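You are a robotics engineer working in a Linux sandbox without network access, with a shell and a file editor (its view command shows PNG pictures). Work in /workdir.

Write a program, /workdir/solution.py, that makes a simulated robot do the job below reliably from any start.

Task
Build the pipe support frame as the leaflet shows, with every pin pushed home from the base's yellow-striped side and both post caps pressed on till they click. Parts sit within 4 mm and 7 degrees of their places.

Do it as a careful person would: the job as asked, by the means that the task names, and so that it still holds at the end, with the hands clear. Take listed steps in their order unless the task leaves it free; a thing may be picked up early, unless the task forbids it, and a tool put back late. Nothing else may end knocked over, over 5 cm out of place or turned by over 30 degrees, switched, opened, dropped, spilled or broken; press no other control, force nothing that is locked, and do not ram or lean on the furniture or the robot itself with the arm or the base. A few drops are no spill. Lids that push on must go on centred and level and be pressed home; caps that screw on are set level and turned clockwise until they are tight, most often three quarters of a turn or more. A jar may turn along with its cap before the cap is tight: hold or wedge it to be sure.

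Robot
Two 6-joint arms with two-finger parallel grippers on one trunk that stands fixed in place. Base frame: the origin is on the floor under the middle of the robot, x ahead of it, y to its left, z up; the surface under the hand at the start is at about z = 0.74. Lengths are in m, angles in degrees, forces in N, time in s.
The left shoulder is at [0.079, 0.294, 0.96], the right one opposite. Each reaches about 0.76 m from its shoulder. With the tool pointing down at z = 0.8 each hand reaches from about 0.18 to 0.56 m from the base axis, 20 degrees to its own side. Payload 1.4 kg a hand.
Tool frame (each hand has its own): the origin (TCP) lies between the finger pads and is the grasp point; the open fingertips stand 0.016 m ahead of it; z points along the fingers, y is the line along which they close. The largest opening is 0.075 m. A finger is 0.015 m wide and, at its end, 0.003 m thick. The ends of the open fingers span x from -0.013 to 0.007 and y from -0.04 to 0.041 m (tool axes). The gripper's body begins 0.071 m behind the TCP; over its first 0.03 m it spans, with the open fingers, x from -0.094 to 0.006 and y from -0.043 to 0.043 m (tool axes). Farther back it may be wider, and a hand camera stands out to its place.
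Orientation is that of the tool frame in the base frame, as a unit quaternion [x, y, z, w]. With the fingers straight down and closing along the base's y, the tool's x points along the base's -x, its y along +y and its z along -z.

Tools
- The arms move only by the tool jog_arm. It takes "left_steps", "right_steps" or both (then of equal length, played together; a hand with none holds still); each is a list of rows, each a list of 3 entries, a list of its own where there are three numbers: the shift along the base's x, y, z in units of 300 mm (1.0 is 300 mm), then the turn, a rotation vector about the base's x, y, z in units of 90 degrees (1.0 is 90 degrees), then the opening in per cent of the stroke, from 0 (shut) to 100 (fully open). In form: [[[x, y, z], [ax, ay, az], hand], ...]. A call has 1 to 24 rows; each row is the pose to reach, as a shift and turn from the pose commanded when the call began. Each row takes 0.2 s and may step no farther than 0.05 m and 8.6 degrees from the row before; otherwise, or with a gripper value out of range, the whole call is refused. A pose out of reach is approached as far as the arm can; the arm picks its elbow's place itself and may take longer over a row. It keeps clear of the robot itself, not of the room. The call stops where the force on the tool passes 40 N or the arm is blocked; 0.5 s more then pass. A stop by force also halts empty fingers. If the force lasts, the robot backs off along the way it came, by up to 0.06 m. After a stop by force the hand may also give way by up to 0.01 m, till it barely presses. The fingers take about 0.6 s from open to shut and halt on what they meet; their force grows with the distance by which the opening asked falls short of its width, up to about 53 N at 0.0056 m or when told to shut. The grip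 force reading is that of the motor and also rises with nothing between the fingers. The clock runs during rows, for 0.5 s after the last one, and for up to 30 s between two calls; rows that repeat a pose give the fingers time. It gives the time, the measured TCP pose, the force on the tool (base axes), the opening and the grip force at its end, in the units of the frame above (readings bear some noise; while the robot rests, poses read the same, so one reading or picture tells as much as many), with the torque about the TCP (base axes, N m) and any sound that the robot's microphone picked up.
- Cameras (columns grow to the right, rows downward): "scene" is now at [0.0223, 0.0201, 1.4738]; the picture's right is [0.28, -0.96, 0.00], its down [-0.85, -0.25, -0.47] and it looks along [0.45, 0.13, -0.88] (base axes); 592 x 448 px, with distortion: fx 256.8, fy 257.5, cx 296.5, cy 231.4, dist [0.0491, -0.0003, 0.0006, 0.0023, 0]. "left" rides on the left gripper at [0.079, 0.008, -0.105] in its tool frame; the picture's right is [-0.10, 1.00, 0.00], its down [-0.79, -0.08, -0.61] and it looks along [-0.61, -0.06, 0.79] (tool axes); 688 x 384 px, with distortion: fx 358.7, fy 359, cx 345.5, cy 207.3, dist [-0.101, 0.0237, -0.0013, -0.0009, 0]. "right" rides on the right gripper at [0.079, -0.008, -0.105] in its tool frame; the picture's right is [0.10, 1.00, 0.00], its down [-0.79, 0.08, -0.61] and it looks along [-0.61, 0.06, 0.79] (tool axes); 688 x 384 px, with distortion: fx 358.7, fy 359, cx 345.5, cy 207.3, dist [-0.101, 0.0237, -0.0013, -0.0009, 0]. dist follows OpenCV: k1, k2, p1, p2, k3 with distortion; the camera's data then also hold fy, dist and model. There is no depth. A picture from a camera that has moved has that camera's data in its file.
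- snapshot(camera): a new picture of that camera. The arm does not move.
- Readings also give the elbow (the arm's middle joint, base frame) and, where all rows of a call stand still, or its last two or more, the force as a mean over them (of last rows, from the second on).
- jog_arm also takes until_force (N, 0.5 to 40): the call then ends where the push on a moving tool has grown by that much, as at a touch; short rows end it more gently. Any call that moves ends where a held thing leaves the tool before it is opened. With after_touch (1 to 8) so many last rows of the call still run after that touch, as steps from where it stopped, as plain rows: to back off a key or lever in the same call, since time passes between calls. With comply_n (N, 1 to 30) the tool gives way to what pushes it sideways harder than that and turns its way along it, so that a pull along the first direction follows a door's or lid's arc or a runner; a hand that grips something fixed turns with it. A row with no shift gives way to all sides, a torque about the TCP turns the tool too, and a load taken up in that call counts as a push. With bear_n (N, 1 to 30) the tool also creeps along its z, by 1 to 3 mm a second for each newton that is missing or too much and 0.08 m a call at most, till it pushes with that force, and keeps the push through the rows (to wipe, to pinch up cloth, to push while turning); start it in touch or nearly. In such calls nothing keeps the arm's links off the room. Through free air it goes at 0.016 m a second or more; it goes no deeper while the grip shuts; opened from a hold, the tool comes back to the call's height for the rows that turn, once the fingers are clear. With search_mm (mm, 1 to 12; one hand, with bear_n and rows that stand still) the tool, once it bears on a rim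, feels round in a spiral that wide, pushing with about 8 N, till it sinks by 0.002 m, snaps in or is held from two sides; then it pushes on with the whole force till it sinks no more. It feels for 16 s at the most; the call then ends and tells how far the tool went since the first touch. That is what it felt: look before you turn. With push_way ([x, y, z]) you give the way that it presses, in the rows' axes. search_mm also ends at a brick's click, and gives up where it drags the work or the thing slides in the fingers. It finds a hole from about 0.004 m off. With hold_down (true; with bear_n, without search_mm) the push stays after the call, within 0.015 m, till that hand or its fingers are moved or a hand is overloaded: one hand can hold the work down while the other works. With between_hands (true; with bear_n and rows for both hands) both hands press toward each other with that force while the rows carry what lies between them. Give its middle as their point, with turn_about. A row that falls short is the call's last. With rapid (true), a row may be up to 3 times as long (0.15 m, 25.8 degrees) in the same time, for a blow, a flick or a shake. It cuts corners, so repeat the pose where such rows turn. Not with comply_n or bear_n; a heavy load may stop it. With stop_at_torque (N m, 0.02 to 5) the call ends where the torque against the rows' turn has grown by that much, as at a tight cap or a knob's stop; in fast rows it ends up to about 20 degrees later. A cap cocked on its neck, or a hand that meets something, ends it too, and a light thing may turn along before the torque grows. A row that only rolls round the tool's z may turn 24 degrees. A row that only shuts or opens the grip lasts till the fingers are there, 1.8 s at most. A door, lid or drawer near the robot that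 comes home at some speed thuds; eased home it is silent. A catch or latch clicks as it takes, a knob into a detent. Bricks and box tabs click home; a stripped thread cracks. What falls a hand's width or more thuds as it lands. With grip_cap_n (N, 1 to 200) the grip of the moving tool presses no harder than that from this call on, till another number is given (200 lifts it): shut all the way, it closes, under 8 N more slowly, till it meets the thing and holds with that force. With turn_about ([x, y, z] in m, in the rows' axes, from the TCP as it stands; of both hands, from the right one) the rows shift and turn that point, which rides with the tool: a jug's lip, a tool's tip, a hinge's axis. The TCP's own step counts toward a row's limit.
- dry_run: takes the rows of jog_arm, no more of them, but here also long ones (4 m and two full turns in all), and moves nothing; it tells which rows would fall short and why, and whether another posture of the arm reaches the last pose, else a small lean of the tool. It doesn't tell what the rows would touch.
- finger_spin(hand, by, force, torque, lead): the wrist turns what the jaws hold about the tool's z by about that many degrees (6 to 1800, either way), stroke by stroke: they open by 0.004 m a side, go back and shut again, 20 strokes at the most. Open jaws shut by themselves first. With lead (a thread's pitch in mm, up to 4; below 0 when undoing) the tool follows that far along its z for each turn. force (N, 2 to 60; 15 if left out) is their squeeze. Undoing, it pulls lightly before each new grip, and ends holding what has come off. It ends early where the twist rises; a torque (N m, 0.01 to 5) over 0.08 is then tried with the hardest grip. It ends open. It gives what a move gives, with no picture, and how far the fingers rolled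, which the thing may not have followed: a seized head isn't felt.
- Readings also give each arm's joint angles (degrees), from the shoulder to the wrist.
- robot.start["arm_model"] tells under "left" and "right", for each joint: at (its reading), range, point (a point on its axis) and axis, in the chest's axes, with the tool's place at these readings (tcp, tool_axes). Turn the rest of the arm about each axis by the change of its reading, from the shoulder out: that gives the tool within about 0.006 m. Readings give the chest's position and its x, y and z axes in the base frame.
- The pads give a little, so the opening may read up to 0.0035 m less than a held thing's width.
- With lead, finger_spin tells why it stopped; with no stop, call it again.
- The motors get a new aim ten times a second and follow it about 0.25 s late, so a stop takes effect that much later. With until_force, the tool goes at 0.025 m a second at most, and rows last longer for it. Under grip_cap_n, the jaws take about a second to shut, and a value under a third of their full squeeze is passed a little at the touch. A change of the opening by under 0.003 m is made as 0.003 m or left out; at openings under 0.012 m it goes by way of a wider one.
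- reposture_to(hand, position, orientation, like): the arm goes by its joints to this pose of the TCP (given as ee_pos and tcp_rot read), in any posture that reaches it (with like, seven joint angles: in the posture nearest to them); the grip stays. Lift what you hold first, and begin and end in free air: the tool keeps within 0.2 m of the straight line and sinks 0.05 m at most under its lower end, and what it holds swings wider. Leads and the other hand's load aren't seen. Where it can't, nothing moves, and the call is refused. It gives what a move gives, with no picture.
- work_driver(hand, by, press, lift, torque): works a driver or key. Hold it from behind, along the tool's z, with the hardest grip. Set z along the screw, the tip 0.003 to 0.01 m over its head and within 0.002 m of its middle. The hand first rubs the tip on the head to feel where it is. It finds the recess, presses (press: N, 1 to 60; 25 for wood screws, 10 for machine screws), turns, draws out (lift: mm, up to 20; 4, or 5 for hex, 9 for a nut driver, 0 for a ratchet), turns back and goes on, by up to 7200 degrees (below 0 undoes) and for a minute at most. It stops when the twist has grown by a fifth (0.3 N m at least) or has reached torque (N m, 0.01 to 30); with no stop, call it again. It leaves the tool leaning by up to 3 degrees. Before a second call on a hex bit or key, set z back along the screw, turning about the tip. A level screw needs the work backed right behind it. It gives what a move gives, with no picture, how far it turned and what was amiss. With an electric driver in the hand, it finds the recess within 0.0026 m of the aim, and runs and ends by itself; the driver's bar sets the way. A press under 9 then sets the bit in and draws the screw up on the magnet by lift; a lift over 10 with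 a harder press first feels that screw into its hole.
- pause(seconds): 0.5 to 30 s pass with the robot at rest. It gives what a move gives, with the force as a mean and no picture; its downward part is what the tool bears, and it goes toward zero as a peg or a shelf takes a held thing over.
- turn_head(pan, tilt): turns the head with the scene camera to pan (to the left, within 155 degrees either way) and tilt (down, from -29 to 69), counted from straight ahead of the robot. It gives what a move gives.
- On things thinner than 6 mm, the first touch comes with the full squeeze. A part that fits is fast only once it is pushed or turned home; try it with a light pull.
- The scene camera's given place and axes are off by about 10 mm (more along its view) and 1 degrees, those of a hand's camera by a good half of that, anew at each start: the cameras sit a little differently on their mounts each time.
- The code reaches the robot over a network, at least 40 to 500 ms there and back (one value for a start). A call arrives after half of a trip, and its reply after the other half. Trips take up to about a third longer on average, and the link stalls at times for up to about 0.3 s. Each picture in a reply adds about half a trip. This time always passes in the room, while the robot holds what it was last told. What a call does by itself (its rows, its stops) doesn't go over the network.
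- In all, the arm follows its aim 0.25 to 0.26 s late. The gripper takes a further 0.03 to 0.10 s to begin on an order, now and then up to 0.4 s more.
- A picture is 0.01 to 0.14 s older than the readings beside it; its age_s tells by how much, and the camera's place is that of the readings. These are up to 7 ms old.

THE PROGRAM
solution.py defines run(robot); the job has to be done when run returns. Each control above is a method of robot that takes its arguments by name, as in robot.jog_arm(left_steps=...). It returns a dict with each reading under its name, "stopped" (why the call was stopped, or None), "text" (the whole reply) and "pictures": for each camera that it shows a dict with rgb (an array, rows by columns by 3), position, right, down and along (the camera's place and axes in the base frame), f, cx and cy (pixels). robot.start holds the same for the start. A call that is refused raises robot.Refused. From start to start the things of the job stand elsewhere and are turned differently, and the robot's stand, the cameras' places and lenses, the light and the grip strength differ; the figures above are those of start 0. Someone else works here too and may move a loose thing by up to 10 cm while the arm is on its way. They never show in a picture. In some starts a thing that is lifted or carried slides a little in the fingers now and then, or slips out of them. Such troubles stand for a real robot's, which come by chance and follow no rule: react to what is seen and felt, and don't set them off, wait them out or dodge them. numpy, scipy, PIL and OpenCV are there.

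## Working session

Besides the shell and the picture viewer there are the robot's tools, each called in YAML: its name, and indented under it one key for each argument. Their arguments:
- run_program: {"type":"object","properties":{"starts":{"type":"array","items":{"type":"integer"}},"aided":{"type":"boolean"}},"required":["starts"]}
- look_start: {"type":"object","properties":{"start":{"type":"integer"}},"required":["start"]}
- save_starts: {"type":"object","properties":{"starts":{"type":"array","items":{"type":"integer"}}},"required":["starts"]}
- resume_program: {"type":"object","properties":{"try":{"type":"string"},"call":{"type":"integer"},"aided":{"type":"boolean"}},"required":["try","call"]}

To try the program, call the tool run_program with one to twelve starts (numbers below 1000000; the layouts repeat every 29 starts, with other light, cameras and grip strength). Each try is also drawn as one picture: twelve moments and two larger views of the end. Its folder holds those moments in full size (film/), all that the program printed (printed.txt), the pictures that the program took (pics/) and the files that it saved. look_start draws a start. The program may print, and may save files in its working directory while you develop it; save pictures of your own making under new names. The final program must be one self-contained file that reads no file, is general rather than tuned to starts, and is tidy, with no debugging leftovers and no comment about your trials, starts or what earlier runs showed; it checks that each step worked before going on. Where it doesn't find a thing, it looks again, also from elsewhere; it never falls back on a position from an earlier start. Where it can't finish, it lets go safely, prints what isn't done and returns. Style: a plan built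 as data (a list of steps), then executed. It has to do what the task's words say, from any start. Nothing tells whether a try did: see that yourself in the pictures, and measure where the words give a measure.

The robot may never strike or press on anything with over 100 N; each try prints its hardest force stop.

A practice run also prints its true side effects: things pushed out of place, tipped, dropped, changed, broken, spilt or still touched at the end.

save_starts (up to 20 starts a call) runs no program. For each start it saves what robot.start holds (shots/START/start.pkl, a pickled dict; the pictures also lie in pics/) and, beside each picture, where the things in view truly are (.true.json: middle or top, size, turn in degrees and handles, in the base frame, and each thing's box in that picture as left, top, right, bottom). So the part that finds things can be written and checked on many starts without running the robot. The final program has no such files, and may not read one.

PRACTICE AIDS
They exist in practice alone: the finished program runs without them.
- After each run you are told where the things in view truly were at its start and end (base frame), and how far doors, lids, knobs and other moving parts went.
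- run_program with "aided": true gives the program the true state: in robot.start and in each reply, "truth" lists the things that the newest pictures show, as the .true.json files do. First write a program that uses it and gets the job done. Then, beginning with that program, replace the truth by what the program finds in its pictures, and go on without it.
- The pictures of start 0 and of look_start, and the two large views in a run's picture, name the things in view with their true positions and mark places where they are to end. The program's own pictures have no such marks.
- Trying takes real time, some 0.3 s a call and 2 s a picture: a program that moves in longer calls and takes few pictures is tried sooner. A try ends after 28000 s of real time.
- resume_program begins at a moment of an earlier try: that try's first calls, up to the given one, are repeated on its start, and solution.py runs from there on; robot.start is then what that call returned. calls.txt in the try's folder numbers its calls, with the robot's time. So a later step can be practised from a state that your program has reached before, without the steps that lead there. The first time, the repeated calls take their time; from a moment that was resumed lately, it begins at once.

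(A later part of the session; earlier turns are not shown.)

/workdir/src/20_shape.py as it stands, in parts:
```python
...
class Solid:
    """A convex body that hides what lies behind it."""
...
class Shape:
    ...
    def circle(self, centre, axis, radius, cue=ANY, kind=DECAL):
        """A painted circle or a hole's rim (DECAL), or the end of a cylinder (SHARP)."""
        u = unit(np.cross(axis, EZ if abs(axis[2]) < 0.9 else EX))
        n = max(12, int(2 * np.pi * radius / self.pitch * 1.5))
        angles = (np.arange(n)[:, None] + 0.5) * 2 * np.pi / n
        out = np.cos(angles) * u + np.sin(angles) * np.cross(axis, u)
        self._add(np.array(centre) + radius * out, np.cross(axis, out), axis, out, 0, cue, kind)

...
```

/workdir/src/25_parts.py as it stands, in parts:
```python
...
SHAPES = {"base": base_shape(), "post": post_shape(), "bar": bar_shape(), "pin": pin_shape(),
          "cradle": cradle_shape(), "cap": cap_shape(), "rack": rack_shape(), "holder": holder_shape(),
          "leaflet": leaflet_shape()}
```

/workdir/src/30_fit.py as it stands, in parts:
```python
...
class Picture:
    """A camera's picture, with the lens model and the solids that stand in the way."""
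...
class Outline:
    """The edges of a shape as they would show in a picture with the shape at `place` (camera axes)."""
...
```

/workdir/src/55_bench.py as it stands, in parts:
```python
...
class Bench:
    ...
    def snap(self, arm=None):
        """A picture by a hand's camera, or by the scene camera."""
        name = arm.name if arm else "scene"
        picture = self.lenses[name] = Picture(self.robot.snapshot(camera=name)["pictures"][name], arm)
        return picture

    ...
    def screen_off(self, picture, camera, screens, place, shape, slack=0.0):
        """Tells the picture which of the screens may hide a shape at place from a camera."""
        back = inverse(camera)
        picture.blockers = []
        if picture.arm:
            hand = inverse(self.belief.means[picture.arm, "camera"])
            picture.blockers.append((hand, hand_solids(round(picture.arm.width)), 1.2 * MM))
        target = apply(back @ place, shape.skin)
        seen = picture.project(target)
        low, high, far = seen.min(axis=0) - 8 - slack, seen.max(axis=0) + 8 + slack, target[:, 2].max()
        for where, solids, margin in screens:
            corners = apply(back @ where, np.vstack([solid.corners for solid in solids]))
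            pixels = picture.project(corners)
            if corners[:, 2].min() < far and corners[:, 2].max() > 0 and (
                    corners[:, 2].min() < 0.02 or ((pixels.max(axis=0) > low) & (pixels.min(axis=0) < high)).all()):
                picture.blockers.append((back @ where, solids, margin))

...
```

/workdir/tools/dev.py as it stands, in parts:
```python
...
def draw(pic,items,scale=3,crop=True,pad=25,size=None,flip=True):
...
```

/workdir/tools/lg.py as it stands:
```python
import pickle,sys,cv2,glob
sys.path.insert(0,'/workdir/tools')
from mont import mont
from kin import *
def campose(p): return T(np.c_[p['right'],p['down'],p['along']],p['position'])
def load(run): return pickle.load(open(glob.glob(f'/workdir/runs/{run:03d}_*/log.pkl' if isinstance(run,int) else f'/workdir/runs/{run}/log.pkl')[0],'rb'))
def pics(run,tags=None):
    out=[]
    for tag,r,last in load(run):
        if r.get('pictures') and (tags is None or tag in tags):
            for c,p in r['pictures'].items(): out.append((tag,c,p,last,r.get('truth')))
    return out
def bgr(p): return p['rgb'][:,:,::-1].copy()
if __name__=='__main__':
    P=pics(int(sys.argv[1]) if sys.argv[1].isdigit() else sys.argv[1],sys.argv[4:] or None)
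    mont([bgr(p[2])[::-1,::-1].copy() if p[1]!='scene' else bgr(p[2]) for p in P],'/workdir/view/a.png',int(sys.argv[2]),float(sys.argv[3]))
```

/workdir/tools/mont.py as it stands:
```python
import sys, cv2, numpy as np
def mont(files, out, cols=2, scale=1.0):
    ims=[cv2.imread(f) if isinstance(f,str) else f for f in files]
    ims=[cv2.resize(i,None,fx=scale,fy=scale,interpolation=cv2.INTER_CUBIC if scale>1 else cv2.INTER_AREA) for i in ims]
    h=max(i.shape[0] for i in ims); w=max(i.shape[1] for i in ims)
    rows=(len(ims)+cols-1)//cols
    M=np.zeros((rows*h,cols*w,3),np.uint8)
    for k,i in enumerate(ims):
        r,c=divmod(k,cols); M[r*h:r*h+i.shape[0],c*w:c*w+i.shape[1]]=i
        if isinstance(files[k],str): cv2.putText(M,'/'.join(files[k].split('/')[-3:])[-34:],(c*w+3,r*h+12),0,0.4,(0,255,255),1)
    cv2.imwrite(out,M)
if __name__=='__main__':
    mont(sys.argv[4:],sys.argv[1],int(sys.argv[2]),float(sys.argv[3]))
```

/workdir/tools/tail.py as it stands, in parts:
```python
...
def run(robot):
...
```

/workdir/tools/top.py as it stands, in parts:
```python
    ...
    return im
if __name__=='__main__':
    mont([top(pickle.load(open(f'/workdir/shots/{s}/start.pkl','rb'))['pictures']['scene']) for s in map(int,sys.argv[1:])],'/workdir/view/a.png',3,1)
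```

View /workdir/runs/010_start13/film.png

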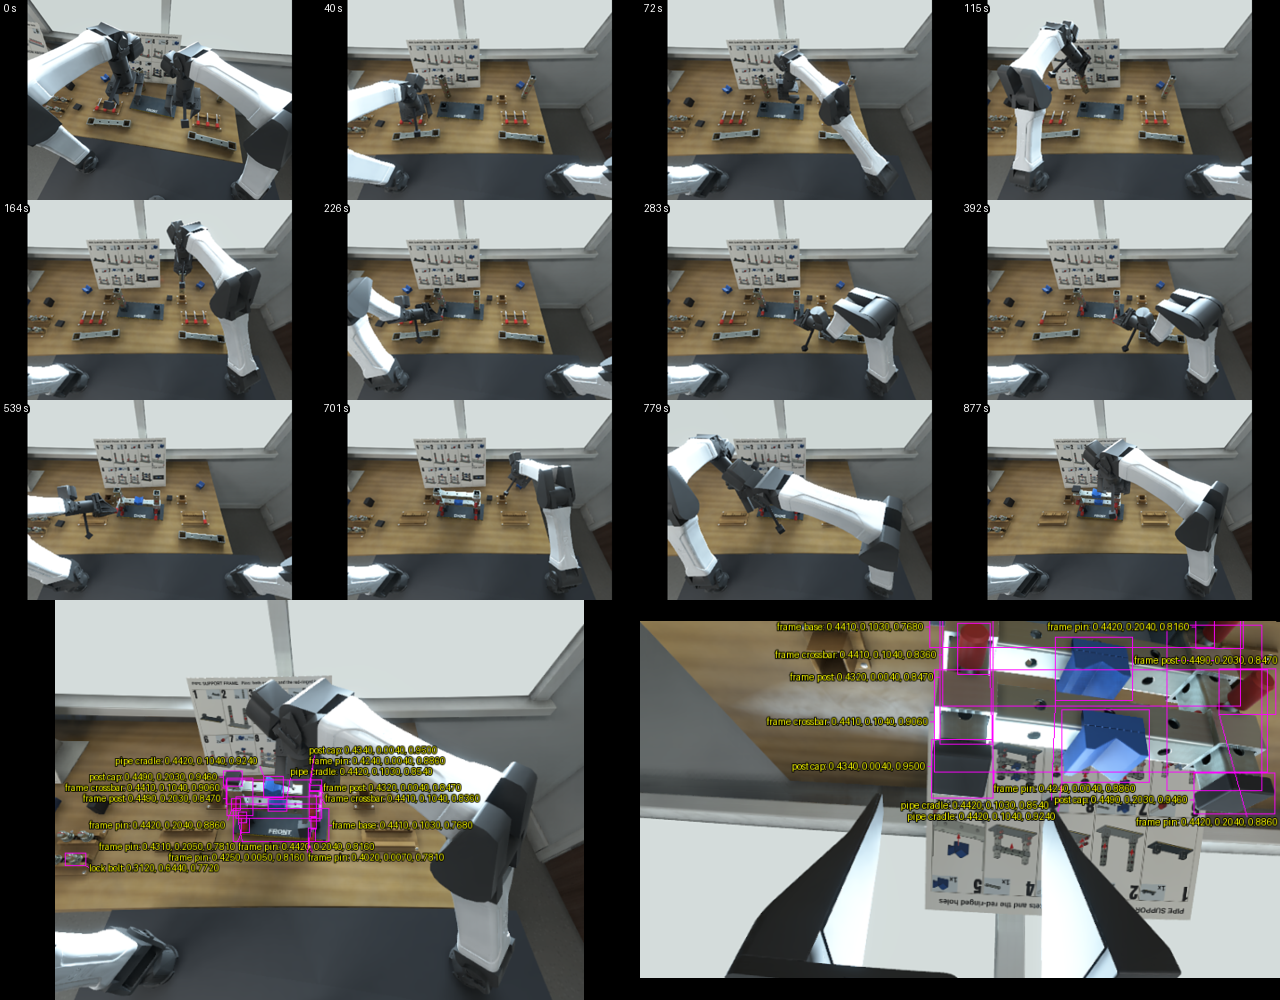

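```bash
cd /workdir; grep -v "   fit\|travel" runs/010_start13/notes.txt | sed 's/ \[\]$//' | cut -c1-170 | awk '/short/{n++; if ($3>12 && $3<40 || $3>55&&$3<108) next} {print}' | head -210
```

```text
[45] mount ======== left post
[45] take left post cost 0.5 hold 30 [  0.   0. 148.] lean 20 twin 1 cant 0 way 0
[67]   doubt 0.48
[71]   short 45.5 lag -0.7 side [ 0.8 -0.5 -0. ] F [4.2, -0.6, -2.3]
[72]   short 43.0 lag 0.1 side [ 0.5 -0.2 -0. ] F [3.5, -1.0, -0.6]
[73]   short 40.5 lag 1.5 side [-0.5  0.   0. ] F [-0.8, -0.2, -1.6]
[77]   short 11.8 lag 1.4 side [-0.1  0.4  0. ] F [-1.0, 1.9, -2.9]
[78]   short 0.0 lag 2.2 side [-0.3 -0.3  0. ] F [-0.1, 0.4, -1.6]
[79]   short -2.0 lag 3.0 side [-0.3  0.   0. ] F [1.8, -0.3, 2.7]
[80]   short -4.0 lag 4.6 side [ 0.1  0.2 -0. ] F [5.1, -1.3, 8.6]
[85] left post off [-0.3 -0.2  0.8] [0.1 0.1 0.8]
[85] mount ======== right post
[85] take right post cost 0.5 hold 11 [  0.   0. 168.] lean 20 twin 1 cant 0 way 0
[104]   doubt 0.39
[111]   short 45.5 lag -0.8 side [ 1.2  0.6 -0. ] F [9.4, 7.6, 0.4]
[112]   short 43.0 lag -0.1 side [0.3 1.3 0. ] F [2.3, 1.6, -0.6]
[113]   short 40.5 lag -0.6 side [-0.5  0.7  0. ] F [8.8, 7.9, 1.2]
[117]   short 11.8 lag -1.4 side [ 0.5  0.4 -0. ] F [6.5, 6.1, -1.3]
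[118]   short 0.0 lag 0.7 side [ 0.8  0.3 -0. ] F [6.0, 5.3, 1.8]
[119]   short -2.0 lag 2.3 side [ 0.7  0.6 -0. ] F [5.9, 4.7, 3.9]
[120]   short -4.0 lag 4.0 side [ 1.6  0.4 -0. ] F [5.8, 4.5, 7.2]
[126] right post off [-0.  -0.3  0. ] [-0. -0. -1.]
[126] mount ======== pin at 30 mm in the left post
[126] take left pin cost 2.0 hold 9 [-36.   0.   5.] lean 30 twin 0 cant 0 way 0
[147]   doubt 0.47
[154]   short 50.5 lag -0.6 side [-0.1 -0.7 -0.1] F [-2.7, 0.5, 2.3]
[155]   short 48.0 lag -0.4 side [-0.1 -0.7  0.2] F [-3.3, 2.6, 3.7]
[156]   short 45.5 lag -0.7 side [-0.1 -0.9  0.1] F [-3.2, 1.3, 1.0]
[157]   short 43.0 lag -0.1 side [-0.1 -0.8  0.1] F [-2.9, 1.5, 0.2]
[158]   short 40.5 lag -0.1 side [-0.1 -0.8 -0.4] F [-3.0, 1.6, 2.2]
[161]   short 10.1 lag 0.1 side [-0.1 -1.4 -0.1] F [-1.9, 1.5, 0.7]
[162]   short 0.0 lag 5.5 side [-0.1 -0.8 -0.5] F [-7.8, 7.3, 5.2]
[163]   short -2.0 lag 7.4 side [-0.  -0.5 -0.5] F [-9.8, 8.2, 7.0]
[164]   short -4.0 lag 9.1 side [-0.  -0.2 -0.5] F [-11.7, 10.5, 8.9]
[169] pin at 30 mm in the left post off [-5.2  0.3 -0.9] [-0.   1.4 -2.8]
[169] mount ======== pin at 30 mm in the right post
[169] take right pin cost 2.1 hold 9 [-36.   0.   5.] lean 30 twin 0 cant 0 way 0
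[183] !! ["right hand out of reach, approached as far as the arm can: row 5 (row 5: the arm would meet the robot's body; short by 0.007 m and 1.0 degrees)"]
[184] !! ["right hand out of reach, approached as far as the arm can: row 5 (row 5: the arm would meet the robot's body; short by 0.004 m and 3.0 degrees)"]
[187]   doubt 0.6
[194]   short 50.5 lag 3.8 side [0.  0.2 1.3] F [-9.2, -1.2, -1.3]
[195]   short 48.0 lag 6.1 side [-0.  -0.1  1.9] F [-9.1, 1.0, 5.8]
[196]   short 45.5 lag 8.3 side [0.  0.1 1.8] F [-11.3, -1.3, 2.5]
[197]   short 43.0 lag 10.1 side [-0.1 -1.   2.4] F [-12.1, -2.4, 2.5]
[207]   doubt 0.49
[210]   short 50.5 lag 1.0 side [-0.  -0.4 -0.2] F [-4.5, -3.6, 3.0]
[211]   short 48.0 lag 0.6 side [ 0.   0.3 -0.1] F [-3.9, -2.9, 3.6]
[212]   short 45.5 lag -1.0 side [0. 0. 0.] F [-3.7, -2.2, 1.9]
[213]   short 43.0 lag -0.5 side [0.  0.3 0.1] F [-3.3, -2.0, 1.6]
[214]   short 40.5 lag -0.1 side [ 0.   0.3 -0.5] F [-1.5, -1.0, -2.3]
[217]   short 10.1 lag 12.8 side [0.  0.2 2. ] F [-13.9, -13.9, 11.3]
[223] pin at 30 mm in the right post off [0. 0. 0.] [ 0. -0.  0.]
[223] mount ======== pin at 65 mm in the left post
[223] take left pin cost 2.6 hold 9 [-36.   0.   5.] lean 30 twin 0 cant 0 way 0
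[240] load not seen
[242]   doubt 0.49
[249]   short 50.5 lag 4.4 side [0.1 1.2 0.6] F [-15.3, 1.6, 2.5]
[250]   short 48.0 lag 6.8 side [0.2 2.6 0.5] F [-17.0, 1.8, 2.9]
[251]   short 45.5 lag 8.5 side [0.3 3.2 0.6] F [-13.3, 3.8, -2.1]
[252]   short 43.0 lag 10.0 side [0.3 3.6 0.9] F [-18.7, 1.7, 3.4]
[255] load not seen
[260]   doubt 0.45
[264]   short 50.5 lag 0.6 side [-0.  -0.5 -0.4] F [-1.1, 0.1, -0.2]
[265]   short 48.0 lag 0.6 side [-0.  -0.5 -0.3] F [-1.9, 0.0, 1.0]
[266]   short 45.5 lag 1.4 side [-0.  -0.2 -0.9] F [-1.6, -1.0, 1.0]
[267]   short 43.0 lag 0.7 side [-0.  -0.4 -0.8] F [-2.5, 0.7, 1.7]
[268]   short 40.5 lag 0.8 side [-0.  -0.1 -0.5] F [-2.4, 0.1, 0.2]
[271]   short 10.1 lag 0.6 side [-0.  -0.6 -0.8] F [-2.8, -0.6, 0.7]
[272]   short 0.0 lag 5.3 side [-0.  -0.1 -0.9] F [-9.1, 4.0, 5.0]
[273]   short -2.0 lag 7.1 side [ 0.   0.4 -0.9] F [-11.5, 8.2, 9.2]
[274]   short -4.0 lag 8.9 side [ 0.1  0.8 -1.2] F [-12.0, 8.3, 6.1]
[275]   short -6.0 lag 10.9 side [ 0.1  0.8 -1.1] F [-11.3, 9.5, 6.3]
[280] pin at 65 mm in the left post off [-1.   0.9  0.7] [-0.1 -2.4  1. ]
[280] mount ======== pin at 65 mm in the right post
[280] take right pin cost 2.2 hold 9 [-36.   0.   5.] lean 30 twin 0 cant 0 way 0
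[298]   doubt 0.43
[301]   short 50.5 lag 1.5 side [ 0.   0.1 -0.7] F [-5.8, -2.6, 0.4]
[302]   short 48.0 lag 3.5 side [-0.1 -0.8 -0.4] F [-4.6, -2.4, -3.3]
[303]   short 45.5 lag 5.5 side [-0.1 -1.5  0.5] F [-5.6, -2.2, 2.1]
[304]   short 43.0 lag 4.1 side [-0.1 -0.6  0.3] F [-1.5, -0.2, -0.3]
[305]   short 40.5 lag 2.8 side [-0.  -0.4 -0.2] F [-2.6, -0.9, 2.4]
[308]   short 10.1 lag 2.0 side [-0.  -0.4 -0.7] F [-2.7, -0.4, -1.7]
[309]   short 0.0 lag 6.1 side [-0.1 -1.   0.5] F [-8.8, -8.3, 6.0]
[310]   short -2.0 lag 7.6 side [-0.1 -0.8  0.3] F [-9.6, -7.8, 6.3]
[311]   short -4.0 lag 9.6 side [-0.1 -1.1  0.5] F [-10.6, -10.7, 7.5]
[317] pin at 65 mm in the right post off [-1.3  0.7  0.4] [ 0.1 -1.5  1.6]
[317] mount ======== lower crossbar
[317] take left bar cost 1.9 hold 14 [-40.   0.  18.] lean 16 twin 1 cant 0 way 0
[335]   doubt 0.57
[341]   short 121.0 lag 1.0 side [-0.5  0.  -0. ] F [1.9, 0.6, -3.0]
[342]   short 118.5 lag 0.6 side [ 0.7 -0.   0. ] F [4.3, -1.3, -3.3]
[343]   short 116.0 lag 0.5 side [0.6 0.3 0. ] F [7.3, -1.8, -2.8]
[344]   short 113.5 lag 0.3 side [ 0.5 -0.1  0. ] F [4.1, -1.5, -1.7]
[345]   short 111.0 lag 0.9 side [ 0.5 -0.3  0. ] F [2.5, -1.6, -3.5]
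[351]   short 44.4 lag 2.4 side [1.5 0.4 0. ] F [-0.1, -1.0, -2.4]
[354]   short 11.1 lag 2.4 side [1.6 0.5 0. ] F [1.1, -1.2, -3.1]
[355]   short 0.0 lag 2.6 side [1.3 0.1 0. ] F [-1.0, -0.1, -3.5]
[356]   short -2.0 lag 3.4 side [1.4 0.4 0. ] F [3.2, -2.4, 0.3]
[357]   short -4.0 lag 5.3 side [ 1.4 -0.   0. ] F [5.4, -2.5, 2.8]
[363] lower crossbar off [-0.5 -1.  -0.1] [-1.4  0.1  0. ]
[363] mount ======== cradle on the lower crossbar
[363] take left cradle cost 3.5 hold 21 [ 0.  0. 27.] lean 20 twin 1 cant 0 way 0
[385]   doubt 0.3
[393]   short 10.0 lag 0.6 side [-0.3  0.5  0. ] F [-0.7, 0.9, -0.7]
[394]   short 7.5 lag 1.0 side [0.3 0.5 0. ] F [0.6, 0.5, 0.5]
[395]   short 5.0 lag 0.3 side [0.3 0.2 0. ] F [-4.6, 2.7, 0.7]
[396]   short 2.5 lag 0.5 side [0.7 0.1 0. ] F [0.5, -0.4, 1.0]
[397]   short 0.0 lag 0.6 side [0.1 0.1 0. ] F [-0.6, 0.5, 0.3]
[398]   short -2.0 lag 1.7 side [0.1 1.  0. ] F [1.6, -1.4, 4.4]
[399]   short -4.0 lag 3.1 side [-0.4  0.2  0. ] F [0.2, 0.4, 6.3]
[400]   short -6.0 lag 4.8 side [-0.2  0.6  0. ] F [2.6, -0.8, 10.6]
[405] cradle on the lower crossbar off [-0.5  0.2 -0.4] [-2.2  0.1 -0.3]
[405] mount ======== pin at 135 mm in the left post
[405] take left pin cost 2.6 hold 9 [-36.   0.   5.] lean 30 twin 0 cant 0 way 0
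[425]   doubt 0.41
[432]   short 50.5 lag 3.0 side [ 0.1  1.2 -0.4] F [-4.7, 2.2, -1.2]
[433]   short 48.0 lag 5.2 side [ 0.1  1.1 -0.1] F [-8.4, 1.8, 3.1]
[434]   short 45.5 lag 7.5 side [ 0.2  2.2 -0. ] F [-12.3, 0.6, 2.2]
[435]   short 43.0 lag 9.6 side [ 0.2  2.5 -0.3] F [-15.0, 0.5, 2.4]
[441]   doubt 0.4
[444]   short 50.5 lag 0.9 side [ 0.   0.5 -0.4] F [-3.6, 0.5, 1.6]
[445]   short 48.0 lag 2.2 side [ 0.1  1.3 -0.5] F [-7.7, 2.3, 2.0]
[446]   short 45.5 lag 0.3 side [ 0.1  0.6 -0.3] F [-2.4, -0.1, -1.9]
[447]   short 43.0 lag -0.7 side [0.1 0.7 0.5] F [-4.4, -1.3, 0.9]
[448]   short 40.5 lag -0.1 side [0.  0.4 0.5] F [-2.8, -0.5, 0.6]
[451]   short 10.1 lag -0.2 side [0.  0.5 0. ] F [-3.1, 0.5, 0.9]
[452]   short 0.0 lag 4.3 side [ 0.2  1.8 -1. ] F [-0.5, 6.4, 2.0]
[453]   short -2.0 lag 6.1 side [ 0.2  2.2 -1. ] F [-9.7, 4.2, 4.0]
[454]   short -4.0 lag 7.9 side [ 0.2  2.8 -0.9] F [-9.9, 5.2, 4.4]
[455]   short -6.0 lag 9.5 side [ 0.3  3.  -1.3] F [-11.6, 6.3, 5.1]
[460] pin at 135 mm in the left post off [-1.4  0.7  0.4] [ 0.  -2.4 -1.6]
[460] mount ======== pin at 135 mm in the right post
[460] take right pin cost 2.6 hold 8 [-36.   0.   5.] lean 25 twin 0 cant 0 way 0
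[478]   doubt 0.62
[482]   short 50.5 lag 0.7 side [-0.  -0.5  0.1] F [-1.6, -0.3, -2.2]
[483]   short 48.0 lag 0.6 side [-0.  -0.1 -0.4] F [-2.0, 0.8, -0.3]
[484]   short 45.5 lag 0.2 side [-0.  -0.4 -0.1] F [-2.2, -1.1, 1.0]
[485]   short 43.0 lag -0.8 side [-0.1 -0.9  0. ] F [-3.3, 0.4, 2.3]
[486]   short 40.5 lag 0.5 side [-0.  -0.5  0.1] F [-2.9, -0.9, 3.5]
[489]   short 10.1 lag 1.7 side [-0.  -0.4  0.4] F [-2.9, -0.2, 1.2]
[490]   short 0.0 lag 3.4 side [-0.1 -0.7 -0.2] F [-5.1, -2.1, 0.6]
[491]   short -2.0 lag 4.9 side [-0.1 -0.8 -0.1] F [-5.7, -3.1, 3.1]
[492]   short -4.0 lag 5.7 side [-0.1 -0.7 -0.2] F [-5.7, -1.7, 1.3]
[493]   short -6.0 lag 7.4 side [-0.1 -1.2 -0.5] F [-8.9, -3.1, 2.3]
[494]   short -8.0 lag 9.1 side [-0.1 -1.3 -0.6] F [-10.4, -7.4, 3.7]
[500] pin at 135 mm in the right post off [-1.6 -0.1  0.6] [-0.  -2.8 -0.4]
[500] mount ======== upper crossbar
[500] take left bar cost 1.6 hold 41 [-15.   0.  18.] lean 24 twin 0 cant 0 way 0
[526]   doubt 1.0
[533]   short 51.0 lag 0.7 side [-0.2  0.3 -0. ] F [4.4, -1.9, -2.3]
[534]   short 48.5 lag 1.3 side [-0.4  0.5 -0. ] F [1.0, -1.3, -1.9]
[535]   short 46.0 lag 1.9 side [-0.4  0.8 -0. ] F [2.2, -1.5, -3.4]
[536]   short 43.5 lag 2.8 side [-0.8  0.9 -0. ] F [0.8, -0.9, -3.8]
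[537]   short 41.0 lag 1.8 side [-0.1  0.9  0. ] F [3.2, -0.7, -3.6]
[540]   short 10.3 lag 2.3 side [0.3 0.9 0. ] F [3.4, -1.4, -4.2]
[541]   short 0.0 lag 2.4 side [0.1 0.  0. ] F [0.4, 0.0, -3.4]
[542]   short -2.0 lag 2.7 side [0.  0.7 0. ] F [1.6, 0.8, -1.1]
[543]   short -4.0 lag 4.4 side [0.1 0.9 0. ] F [2.1, 0.5, -1.0]
[548] upper crossbar off [-0.3 -0.8 -0.3] [-1.1 -0.   0.1]
[548] mount ======== cradle on the upper crossbar
[548] take right cradle cost 1.0 hold 10 [ 0.  0. 20.] lean 40 twin 1 cant 0 way 0
[569]   doubt 0.69
[577]   short 10.0 lag 0.1 side [-0.1  0.2  0. ] F [1.6, 2.1, 1.1]
[578]   short 7.5 lag -0.4 side [ 0.5 -0.1  0. ] F [2.5, 2.3, 0.5]
[579]   short 5.0 lag -0.1 side [0.4 0.2 0. ] F [3.4, 3.2, 0.9]
[580]   short 2.5 lag 1.4 side [ 0.1 -0.2 -0. ] F [0.7, 0.9, 1.0]
[581]   short 0.0 lag 1.4 side [0.6 0.2 0. ] F [0.9, 0.5, 1.9]
[582]   short -2.0 lag 1.8 side [ 0.3 -0.3 -0. ] F [3.8, 2.7, 4.1]
[583]   short -4.0 lag 4.3 side [ 1.5 -2.  -0. ] F [6.0, 3.4, 3.8]
[588] cradle on the upper crossbar off [-0.4  0.  -0.4] [-2.2  0.2  0.2]
[588] mount ======== cap on the left post
[588] take left cap cost 1.0 hold 4 [ 0.  0. 18.] lean 20 twin 2 cant 0 way 0
[610]   doubt 0.79
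[613]   doubt 0.55
[615]   doubt 0.55
[620]   short 11.5 lag -0.9 side [-0.3  0.1  0. ] F [-5.2, -1.0, -0.9]
[621]   short 9.0 lag 0.7 side [-0.1  0.4  0. ] F [5.2, 0.1, 1.5]
[622]   short 6.5 lag 1.2 side [0.5 0.8 0. ] F [-1.2, 0.4, 0.7]
[623]   short 4.0 lag 0.7 side [1.2 0.9 0. ] F [2.2, -0.2, 0.0]
[624]   short 1.5 lag 1.5 side [1.2 0.4 0. ] F [1.1, -0.2, 0.5]
[625]   short 0.0 lag 2.4 side [1.3 1.5 0. ] F [3.2, 0.8, 4.2]
[626]   short -2.0 lag 4.3 side [1.6 2.5 0. ] F [4.1, 1.1, 6.3]
[627]   short -4.0 lag 5.7 side [1.9 3.9 0. ] F [5.4, 1.4, 7.9]
[628]   short -6.0 lag 7.3 side [1.4 3.8 0. ] F [2.3, 2.2, 9.1]
[629]   short -8.0 lag 8.9 side [1.5 4.3 0. ] F [2.9, 3.2, 12.4]
[630]   short -10.0 lag 10.6 side [2.  4.4 0. ] F [2.7, 3.9, 14.9]
[637] cap on the left post off [ 0.7 -0.3  1.8] [-0.3 -1.8 -1.4]
[637] mount ======== cap on the right post
[637] take right cap cost 1.8 hold 8 [ 0.  0. 18.] lean 20 twin 2 cant 0 way 0
[653] load not seen
[655]   doubt 0.59
[658]   doubt 0.61
[660]   doubt 0.61
[669]   short 11.5 lag 0.9 side [ 0.4 -0.1 -0. ] F [-3.9, -4.7, -2.2]
[670]   short 9.0 lag 2.3 side [-0.  -0.7 -0. ] F [-0.3, -0.3, 1.5]
[671]   short 6.5 lag 0.5 side [ 0.4 -0.5 -0. ] F [-5.4, -6.0, -3.6]
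[672]   short 4.0 lag 1.2 side [-0.  -0.9 -0. ] F [5.1, 5.1, 1.7]
[673]   short 1.5 lag 1.0 side [ 0.1 -0.9 -0. ] F [2.5, 2.3, 0.2]
[674]   short 0.0 lag 1.5 side [-0.6 -0.3 -0. ] F [-3.1, -3.3, -0.9]
[675]   short -2.0 lag 1.4 side [-0.5 -0.7 -0. ] F [1.8, 1.2, 1.6]
[676]   short -4.0 lag 1.3 side [-0.  -0.2 -0. ] F [2.4, 2.8, 0.6]
[677]   short -6.0 lag 2.0 side [-1.  -0.1 -0. ] F [0.3, 0.6, 0.2]
[678]   short -8.0 lag 1.5 side [-0.5 -0.  -0. ] F [3.5, 3.5, 2.8]
[679]   short -10.0 lag 2.9 side [-1.6  0.1 -0. ] F [3.9, 5.1, 4.7]
[680]   short -12.0 lag 4.4 side [-2.5  0.7  0. ] F [3.0, 3.4, 5.9]
[681]   short -14.0 lag 5.7 side [-3.   0.5  0. ] F [-0.6, -0.2, 5.0]
[682]   short -16.0 lag 7.4 side [-3.6  0.9  0. ] F [0.6, 2.4, 9.2]
[683]   short -18.0 lag 9.0 side [-4.5  0.9  0. ] F [-0.3, 3.6, 10.1]
[689] cap on the right post off [0.1 0.3 3. ] [ 4.5 -0.6  1.8]
```

```bash
cd /workdir; cat > tools/show.py <<'EOF'
"show.py RUN cols call[:kind] ... : overlays of the fits (green fitted, magenta prior)"
from dev import *
import pickle
def runlog(run): return pickle.load(open(glob.glob(f'/workdir/runs/{int(run):03d}_*/log.pkl' if run.isdigit() else f'/workdir/runs/{run}/log.pkl')[0],'rb'))
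def picture_of(L,call):
    name,kw,r=L['calls'][call]; return Picture(r['pictures'][kw['camera']])
def with_blockers(pic,f): pic.blockers=[(p,[Solid(c) for c in so],m) for p,so,m in f['blockers']]; return pic
if __name__=='__main__':
    L=runlog(sys.argv[1]); ims=[]; cols=int(sys.argv[2]); W=1500//cols
    for a in sys.argv[3:]:
        call,_,kind=a.partition(':'); call=int(call)-1; pic=picture_of(L,call)
        fs=[f for f in L['fits'] if f['call']==call and (not kind or f['kind']==kind.rstrip('!'))]
        flip=L['calls'][call][1]['camera']!='scene'
        if kind and fs:
            f=max(fs,key=lambda f:f['support']+f['held']); with_blockers(pic,f)
            im=draw(pic,[(SHAPES[f['kind']],f['place'])]+([(SHAPES[f['kind']],f['prior'])] if kind[-1]=='!' else []),size=(W,W*3//4),flip=flip,scale=4)
        else:
            im=pic.rgb[:,:,::-1].copy(); im=cv2.resize(im,None,fx=2,fy=2,interpolation=cv2.INTER_CUBIC)
            for f in fs:
                if not f['wide']:
                    for p in Outline(with_blockers(pic,f),SHAPES[f['kind']],f['place']).pixels: cv2.circle(im,tuple(int(round(v)) for v in (p+.5)*2-.5),1,(0,255,0) if f['support']>.5 else (0,0,255),-1)
            im=cv2.resize(im,(W,W*im.shape[0]//im.shape[1]),interpolation=cv2.INTER_AREA); im=im[::-1,::-1].copy() if flip else im
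        cv2.putText(im,a,(3,14),0,.5,(0,255,255)); ims.append(im)
    mont(ims,'/workdir/view/a.png',cols,1)
EOF
awk -F'[][]' '($2>=126 && $2<=169) || ($2>=223&&$2<=262) || ($2>=637)' runs/010_start13/notes.txt | grep "fit" | cut -c1-120
```

```text
[126]    fit right base   n137 sup 0.81 sur 3.6 [-1.5 -2.4  0.9 -0.   0.2  0.5]
[126]    fit right post   n173 sup 0.83 sur 3.4 [ 0.6  0.2 -0.9  0.1 -0.1  0.3]
[126]    fit right post   n241 sup 0.84 sur 0.8 [-0.  -0.5  0.1 -0.1 -0.  -1. ]
[132]    fit left pin   n168 sup 0.65 sur 2.1 [-0.1  0.8  0.   0.   0.2  0.9]
[135]    fit left pin   n164 sup 0.64 sur 17.0 [-0.7 -0.9  0.5 -0.   0.1 -0.8]
[142]    fit left pin held  n74 sup 0.60 sur 5.8 [-3.9  1.3  1.6  0.2  0.4  1.1]
[142]    fit left pin held wide n63 sup 0.61 sur 1.0 [-4.4  0.7  1.1  0.2  1.5  0.3]
[145]    fit left base   n263 sup 0.61 sur 7.3 [-0.8  0.2  0.7 -0.2  0.1 -0.5]
[145]    fit left pin held  n74 sup 0.61 sur 3.0 [-0.5 -0.4  0.4 -0.  -0.1 -0.4]
[145]    fit left pin held wide n77 sup 0.61 sur 0.4 [-0.8 -0.5  0.5 -0.1  0.  -0.6]
[147]    fit left base   n258 sup 0.63 sur 17.6 [ 2.6  1.1 -0.3 -0.  -0.1 -0.5]
[147]    fit left pin held  n80 sup 0.65 sur 6.2 [-0.7 -0.   1.2  0.  -1.2 -0.1]
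[147]    fit left pin held wide n81 sup 0.66 sur 0.1 [-1.4  0.1  1.5  0.  -1.2 -0.1]
[169]    fit left base   n244 sup 0.66 sur 0.9 [ 0.8 -0.7 -0.5  0.  -0.   0.1]
[169]    fit left post   n172 sup 0.82 sur 8.7 [-0.8  0.4  0.4  0.  -0.1 -0.7]
[169]    fit left post   n134 sup 0.68 sur 2.0 [ 0.1 -0.4  0.1 -0.2  0.   0.3]
[169]    fit left pin   n92 sup 0.74 sur 9.5 [-5.3  0.6 -1.1 -0.   1.4 -2.7]
[223]    fit right base   n280 sup 0.64 sur 1.9 [ 1.6 -1.3  0.5  0.1  0.  -0.1]
[223]    fit right post   n228 sup 0.84 sur 2.3 [ 0.2  0.6 -0.1 -0.   0.  -0.3]
[223]    fit right post   n176 sup 0.78 sur 2.3 [ 0.6  0.6  0.2  0.1 -0.   0. ]
[223]    fit right pin   n88 sup 0.73 sur 4.7 [ 0.7 -0.3 -0.5 -0.  -0.6  0.6]
[223]    fit right pin   n92 sup 0.23 sur 6.3 [-5.5  0.7 -0.3  0.  -2.2 -0.1]
[227]    fit left pin   n166 sup 0.63 sur 2.2 [0.1 0.3 0.8 0.  0.2 0. ]
[230]    fit left pin   n165 sup 0.61 sur 7.3 [-1.2 -1.   0.9 -0.   0.1 -0.4]
[237]    fit left pin held  n82 sup 0.66 sur 10.4 [-4.7  1.6  3.6  0.2 -2.   1.6]
[237]    fit left pin held wide n73 sup 0.60 sur 0.6 [-3.5  0.6  1.2  0.2  0.6  0.3]
[240]    fit left base   n299 sup 0.59 sur 8.6 [-2.1  1.1 -0.6  0.1 -0.2 -0.3]
[240]    fit left post   n23 sup 0.69 sur 1.9 [-0.6  0.2 -0.1 -0.  -0.1 -0.1]
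[240]    fit left pin held  n87 sup 0.49 sur 2.9 [-1.7  0.1  0.8 -0.1  0.   0.1]
[240]    fit left pin held wide n58 sup 0.56 sur 0.8 [-0.  -0.5 -4.1  0.1  5.5 -0.6]
[242]    fit left base   n288 sup 0.61 sur 6.1 [-0.5  0.2 -0.1  0.  -0.2 -0.2]
[242]    fit left post   n25 sup 0.84 sur 0.9 [-0.3  0.1 -0.1 -0.  -0.1 -0. ]
[242]    fit left pin held  n79 sup 0.52 sur 6.5 [-0.8 -0.5 -1.  -0.2  1.8 -0.5]
[242]    fit left pin held wide n57 sup 0.56 sur 0.9 [ 0.7  0.  -5.1 -0.   6.3  0.3]
[255]    fit left base   n255 sup 0.58 sur 12.4 [-2.4  0.7  0.6  0.   0.1 -0.1]
[255]    fit left post   n26 sup 0.57 sur 14.0 [-1.3  0.1  1.1 -0.1 -0.1  0. ]
[255]    fit left pin held  n100 sup 0.53 sur 35.0 [ 0.  -0.9  0.8 -0.2 -1.4 -1.1]
[255]    fit left pin held wide n104 sup 0.62 sur 2.2 [-1.6 -0.5  2.9  0.  -3.4 -1.3]
[260]    fit left base   n270 sup 0.60 sur 3.4 [ 0.5 -0.2  0.3  0.1 -0.1 -0.3]
[260]    fit left post   n26 sup 0.71 sur 1.5 [ 0.5 -0.  -0.   0.   0.  -0.1]
[260]    fit left pin held  n99 sup 0.54 sur 27.9 [-0.2 -0.7  1.3 -0.1 -2.  -1.1]
[260]    fit left pin held wide n102 sup 0.58 sur 2.1 [-0.8 -0.7  1.7  0.  -2.3 -1.4]
[637]    fit left base   n146 sup 0.66 sur 1.2 [ 1.4  0.2  0.7  0.  -0.  -0.2]
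[637]    fit left post   n36 sup 0.66 sur 0.9 [-0.4  0.1 -0.1  0.  -0.   0. ]
[637]    fit left post   n127 sup 0.68 sur 0.9 [-0.1  0.3 -0.3 -0.   0.1  0.1]
[637]    fit left pin   n104 sup 0.15 sur 5.1 [ 3.5 -0.3  0.2 -0.  -1.3 -2.5]
[637]    fit left pin   n33 sup 0.86 sur 1.9 [-0.1 -0.6  0.   0.   0.  -0. ]
[637]    fit left pin   n104 sup 0.66 sur 0.8 [-0.1 -0.3  0.2 -0.  -0.1 -0.1]
[637]    fit left bar   n238 sup 0.73 sur 0.6 [ 0.1  0.2  0.  -0.1 -0.  -0.1]
[637]    fit left cradle   n106 sup 0.73 sur 0.5 [ 0.1  0.1  0.  -0.2 -0.   0. ]
[637]    fit left pin   n110 sup 0.65 sur 7.0 [-0.5 -1.   0.2  0.   0.   0.2]
[637]    fit left pin   n106 sup 0.65 sur 1.6 [-0.  -0.4  0.3  0.   0.1  0.2]
[637]    fit left bar   n304 sup 0.79 sur 2.2 [-0.3  0.2  0.  -0.  -0.1 -0.2]
[637]    fit left cradle   n150 sup 0.78 sur 0.9 [-0.   0.2 -0.3 -0.2 -0.1 -0.1]
[637]    fit left cap   n126 sup 0.72 sur 2.8 [ 1.   0.3  1.3 -0.5 -1.8 -1.7]
[641]    fit right cap   n102 sup 0.74 sur 1.8 [ 0.   0.8 -0.9 -0.  -0.1 -0.1]
[641]    fit right cap  wide n102 sup 0.74 sur 1.0 [ 0.2  0.8 -0.8 -0.  -0.1 -0.1]
[644]    fit right cap   n102 sup 0.74 sur 9.9 [-1.1 -1.8 -0.1 -0.   0.1  0.1]
[650]    fit right cap held  n70 sup 0.62 sur 7.3 [ 4.3  0.7 -0.9 -0.4 -3.7 -0.5]
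[650]    fit right cap held wide n72 sup 0.69 sur 5.2 [  7.9   0.4  -2.9  -0.5 -15.8  -1. ]
[653]    fit right base   n51 sup 0.78 sur 6.8 [-1.3 -0.9  1.7 -0.   0.1  0.2]
[653]    fit right post   n65 sup 0.75 sur 2.2 [ 0.5 -0.2  0.3  0.  -0.1  0. ]
[653]    fit right cap held  n70 sup 0.33 sur 1.2 [-0.6 -0.3  0.1 -0.   0.1  0.2]
[653]    fit right cap held wide n91 sup 0.51 sur 12.9 [ -8.3   1.9 -14.9   0.9   9.2   1.6]
[655]    fit right base   n72 sup 0.79 sur 5.2 [-1.  -1.1 -0.1 -0.   0.   0.1]
[655]    fit right post   n67 sup 0.72 sur 2.2 [ 0.1 -0.4 -0.1  0.1 -0.  -0. ]
[655]    fit right cap held  n71 sup 0.36 sur 5.3 [-0.7 -0.3 -1.6  0.2  0.3  0.1]
[655]    fit right cap held wide n79 sup 0.63 sur 8.5 [-12.8  -0.6 -10.2  -0.3  18.5  -0.5]
[658]    fit left post   n57 sup 0.69 sur 1.3 [0.  1.2 0.3 0.1 0.  0. ]
[658]    fit left cap held  n89 sup 0.12 sur 0.3 [ 0.4  0.3 -0.2  0.1 -0.1  0.2]
[660]    fit left post   n57 sup 0.73 sur 1.0 [0.5 0.4 0.4 0.1 0.  0. ]
[660]    fit left cap held  n88 sup 0.11 sur 3.2 [ 1.4  0.5 -0.9 -0.  -0.2  0.2]
[662]    fit left post   n68 sup 0.71 sur 1.1 [0.4 0.4 0.7 0.  0.  0. ]
[662]    fit left cap held  n84 sup 0.11 sur 9.3 [-3.1 -0.7  0.2 -0.5  0.4 -0.5]
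[689]    fit right base   n21 sup 0.81 sur 0.3 [-1.1 -0.3  0.2  0.   0.  -0.1]
[689]    fit right post   n73 sup 0.68 sur 6.2 [ 0.5 -0.1 -1.1 -0.2  0.   0. ]
[689]    fit right post   n34 sup 0.81 sur 1.5 [ 0.6 -0.5  0.2  0.   0.1 -0. ]
[689]    fit right pin   n46 sup 0.87 sur 0.6 [ 0.  -0.2 -0.2 -0.  -0.   0.1]
[689]    fit right bar   n240 sup 0.84 sur 1.6 [ 0.4  0.1  0.1  0.   0.  -0.1]
[689]    fit right cradle   n130 sup 0.79 sur 0.7 [ 0.1  0.2 -0.2 -0.1 -0.1 -0. ]
[689]    fit right pin   n111 sup 0.65 sur 0.7 [ 0.1  0.1 -0.1 -0.   0.  -0.2]
[689]    fit right pin   n95 sup 0.70 sur 1.4 [-0.3  0.1  0.1 -0.  -0.2 -0.3]
[689]    fit right bar   n284 sup 0.80 sur 1.0 [ 0.2  0.3 -0.1 -0.  -0.1 -0. ]
[689]    fit right cradle   n194 sup 0.81 sur 0.3 [-0.   0.2 -0.  -0.   0.   0.1]
[689]    fit right cap   n126 sup 0.57 sur 1.4 [-0.5 -0.3  0.1  0.1  0.4 -0. ]
[689]    fit right cap   n102 sup 0.65 sur 8.4 [-0.3  1.1  2.7  4.2 -0.5  2.5]
```

```bash
cd /workdir && ls && wc -l src/* tools/*.py
```

```text
pics
runs
shots
solution.py
src
start0
tools
view
   108 src/10_geom.py
   125 src/20_shape.py
   160 src/25_parts.py
   111 src/27_robot.py
   173 src/30_fit.py
    74 src/40_belief.py
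    67 src/45_space.py
   171 src/50_arm.py
   194 src/55_bench.py
   152 src/60_grips.py
   280 src/70_build.py
    15 tools/cal1.py
    41 tools/cal2.py
    60 tools/cal3.py
    23 tools/dev.py
    77 tools/dims.py
    39 tools/dims2.py
    45 tools/explib.py
    52 tools/fing.py
    42 tools/kin.py
    22 tools/lay.py
    16 tools/lg.py
    13 tools/mont.py
    24 tools/show.py
    11 tools/sim.py
    70 tools/tail.py
    11 tools/top.py
  2176 total
```

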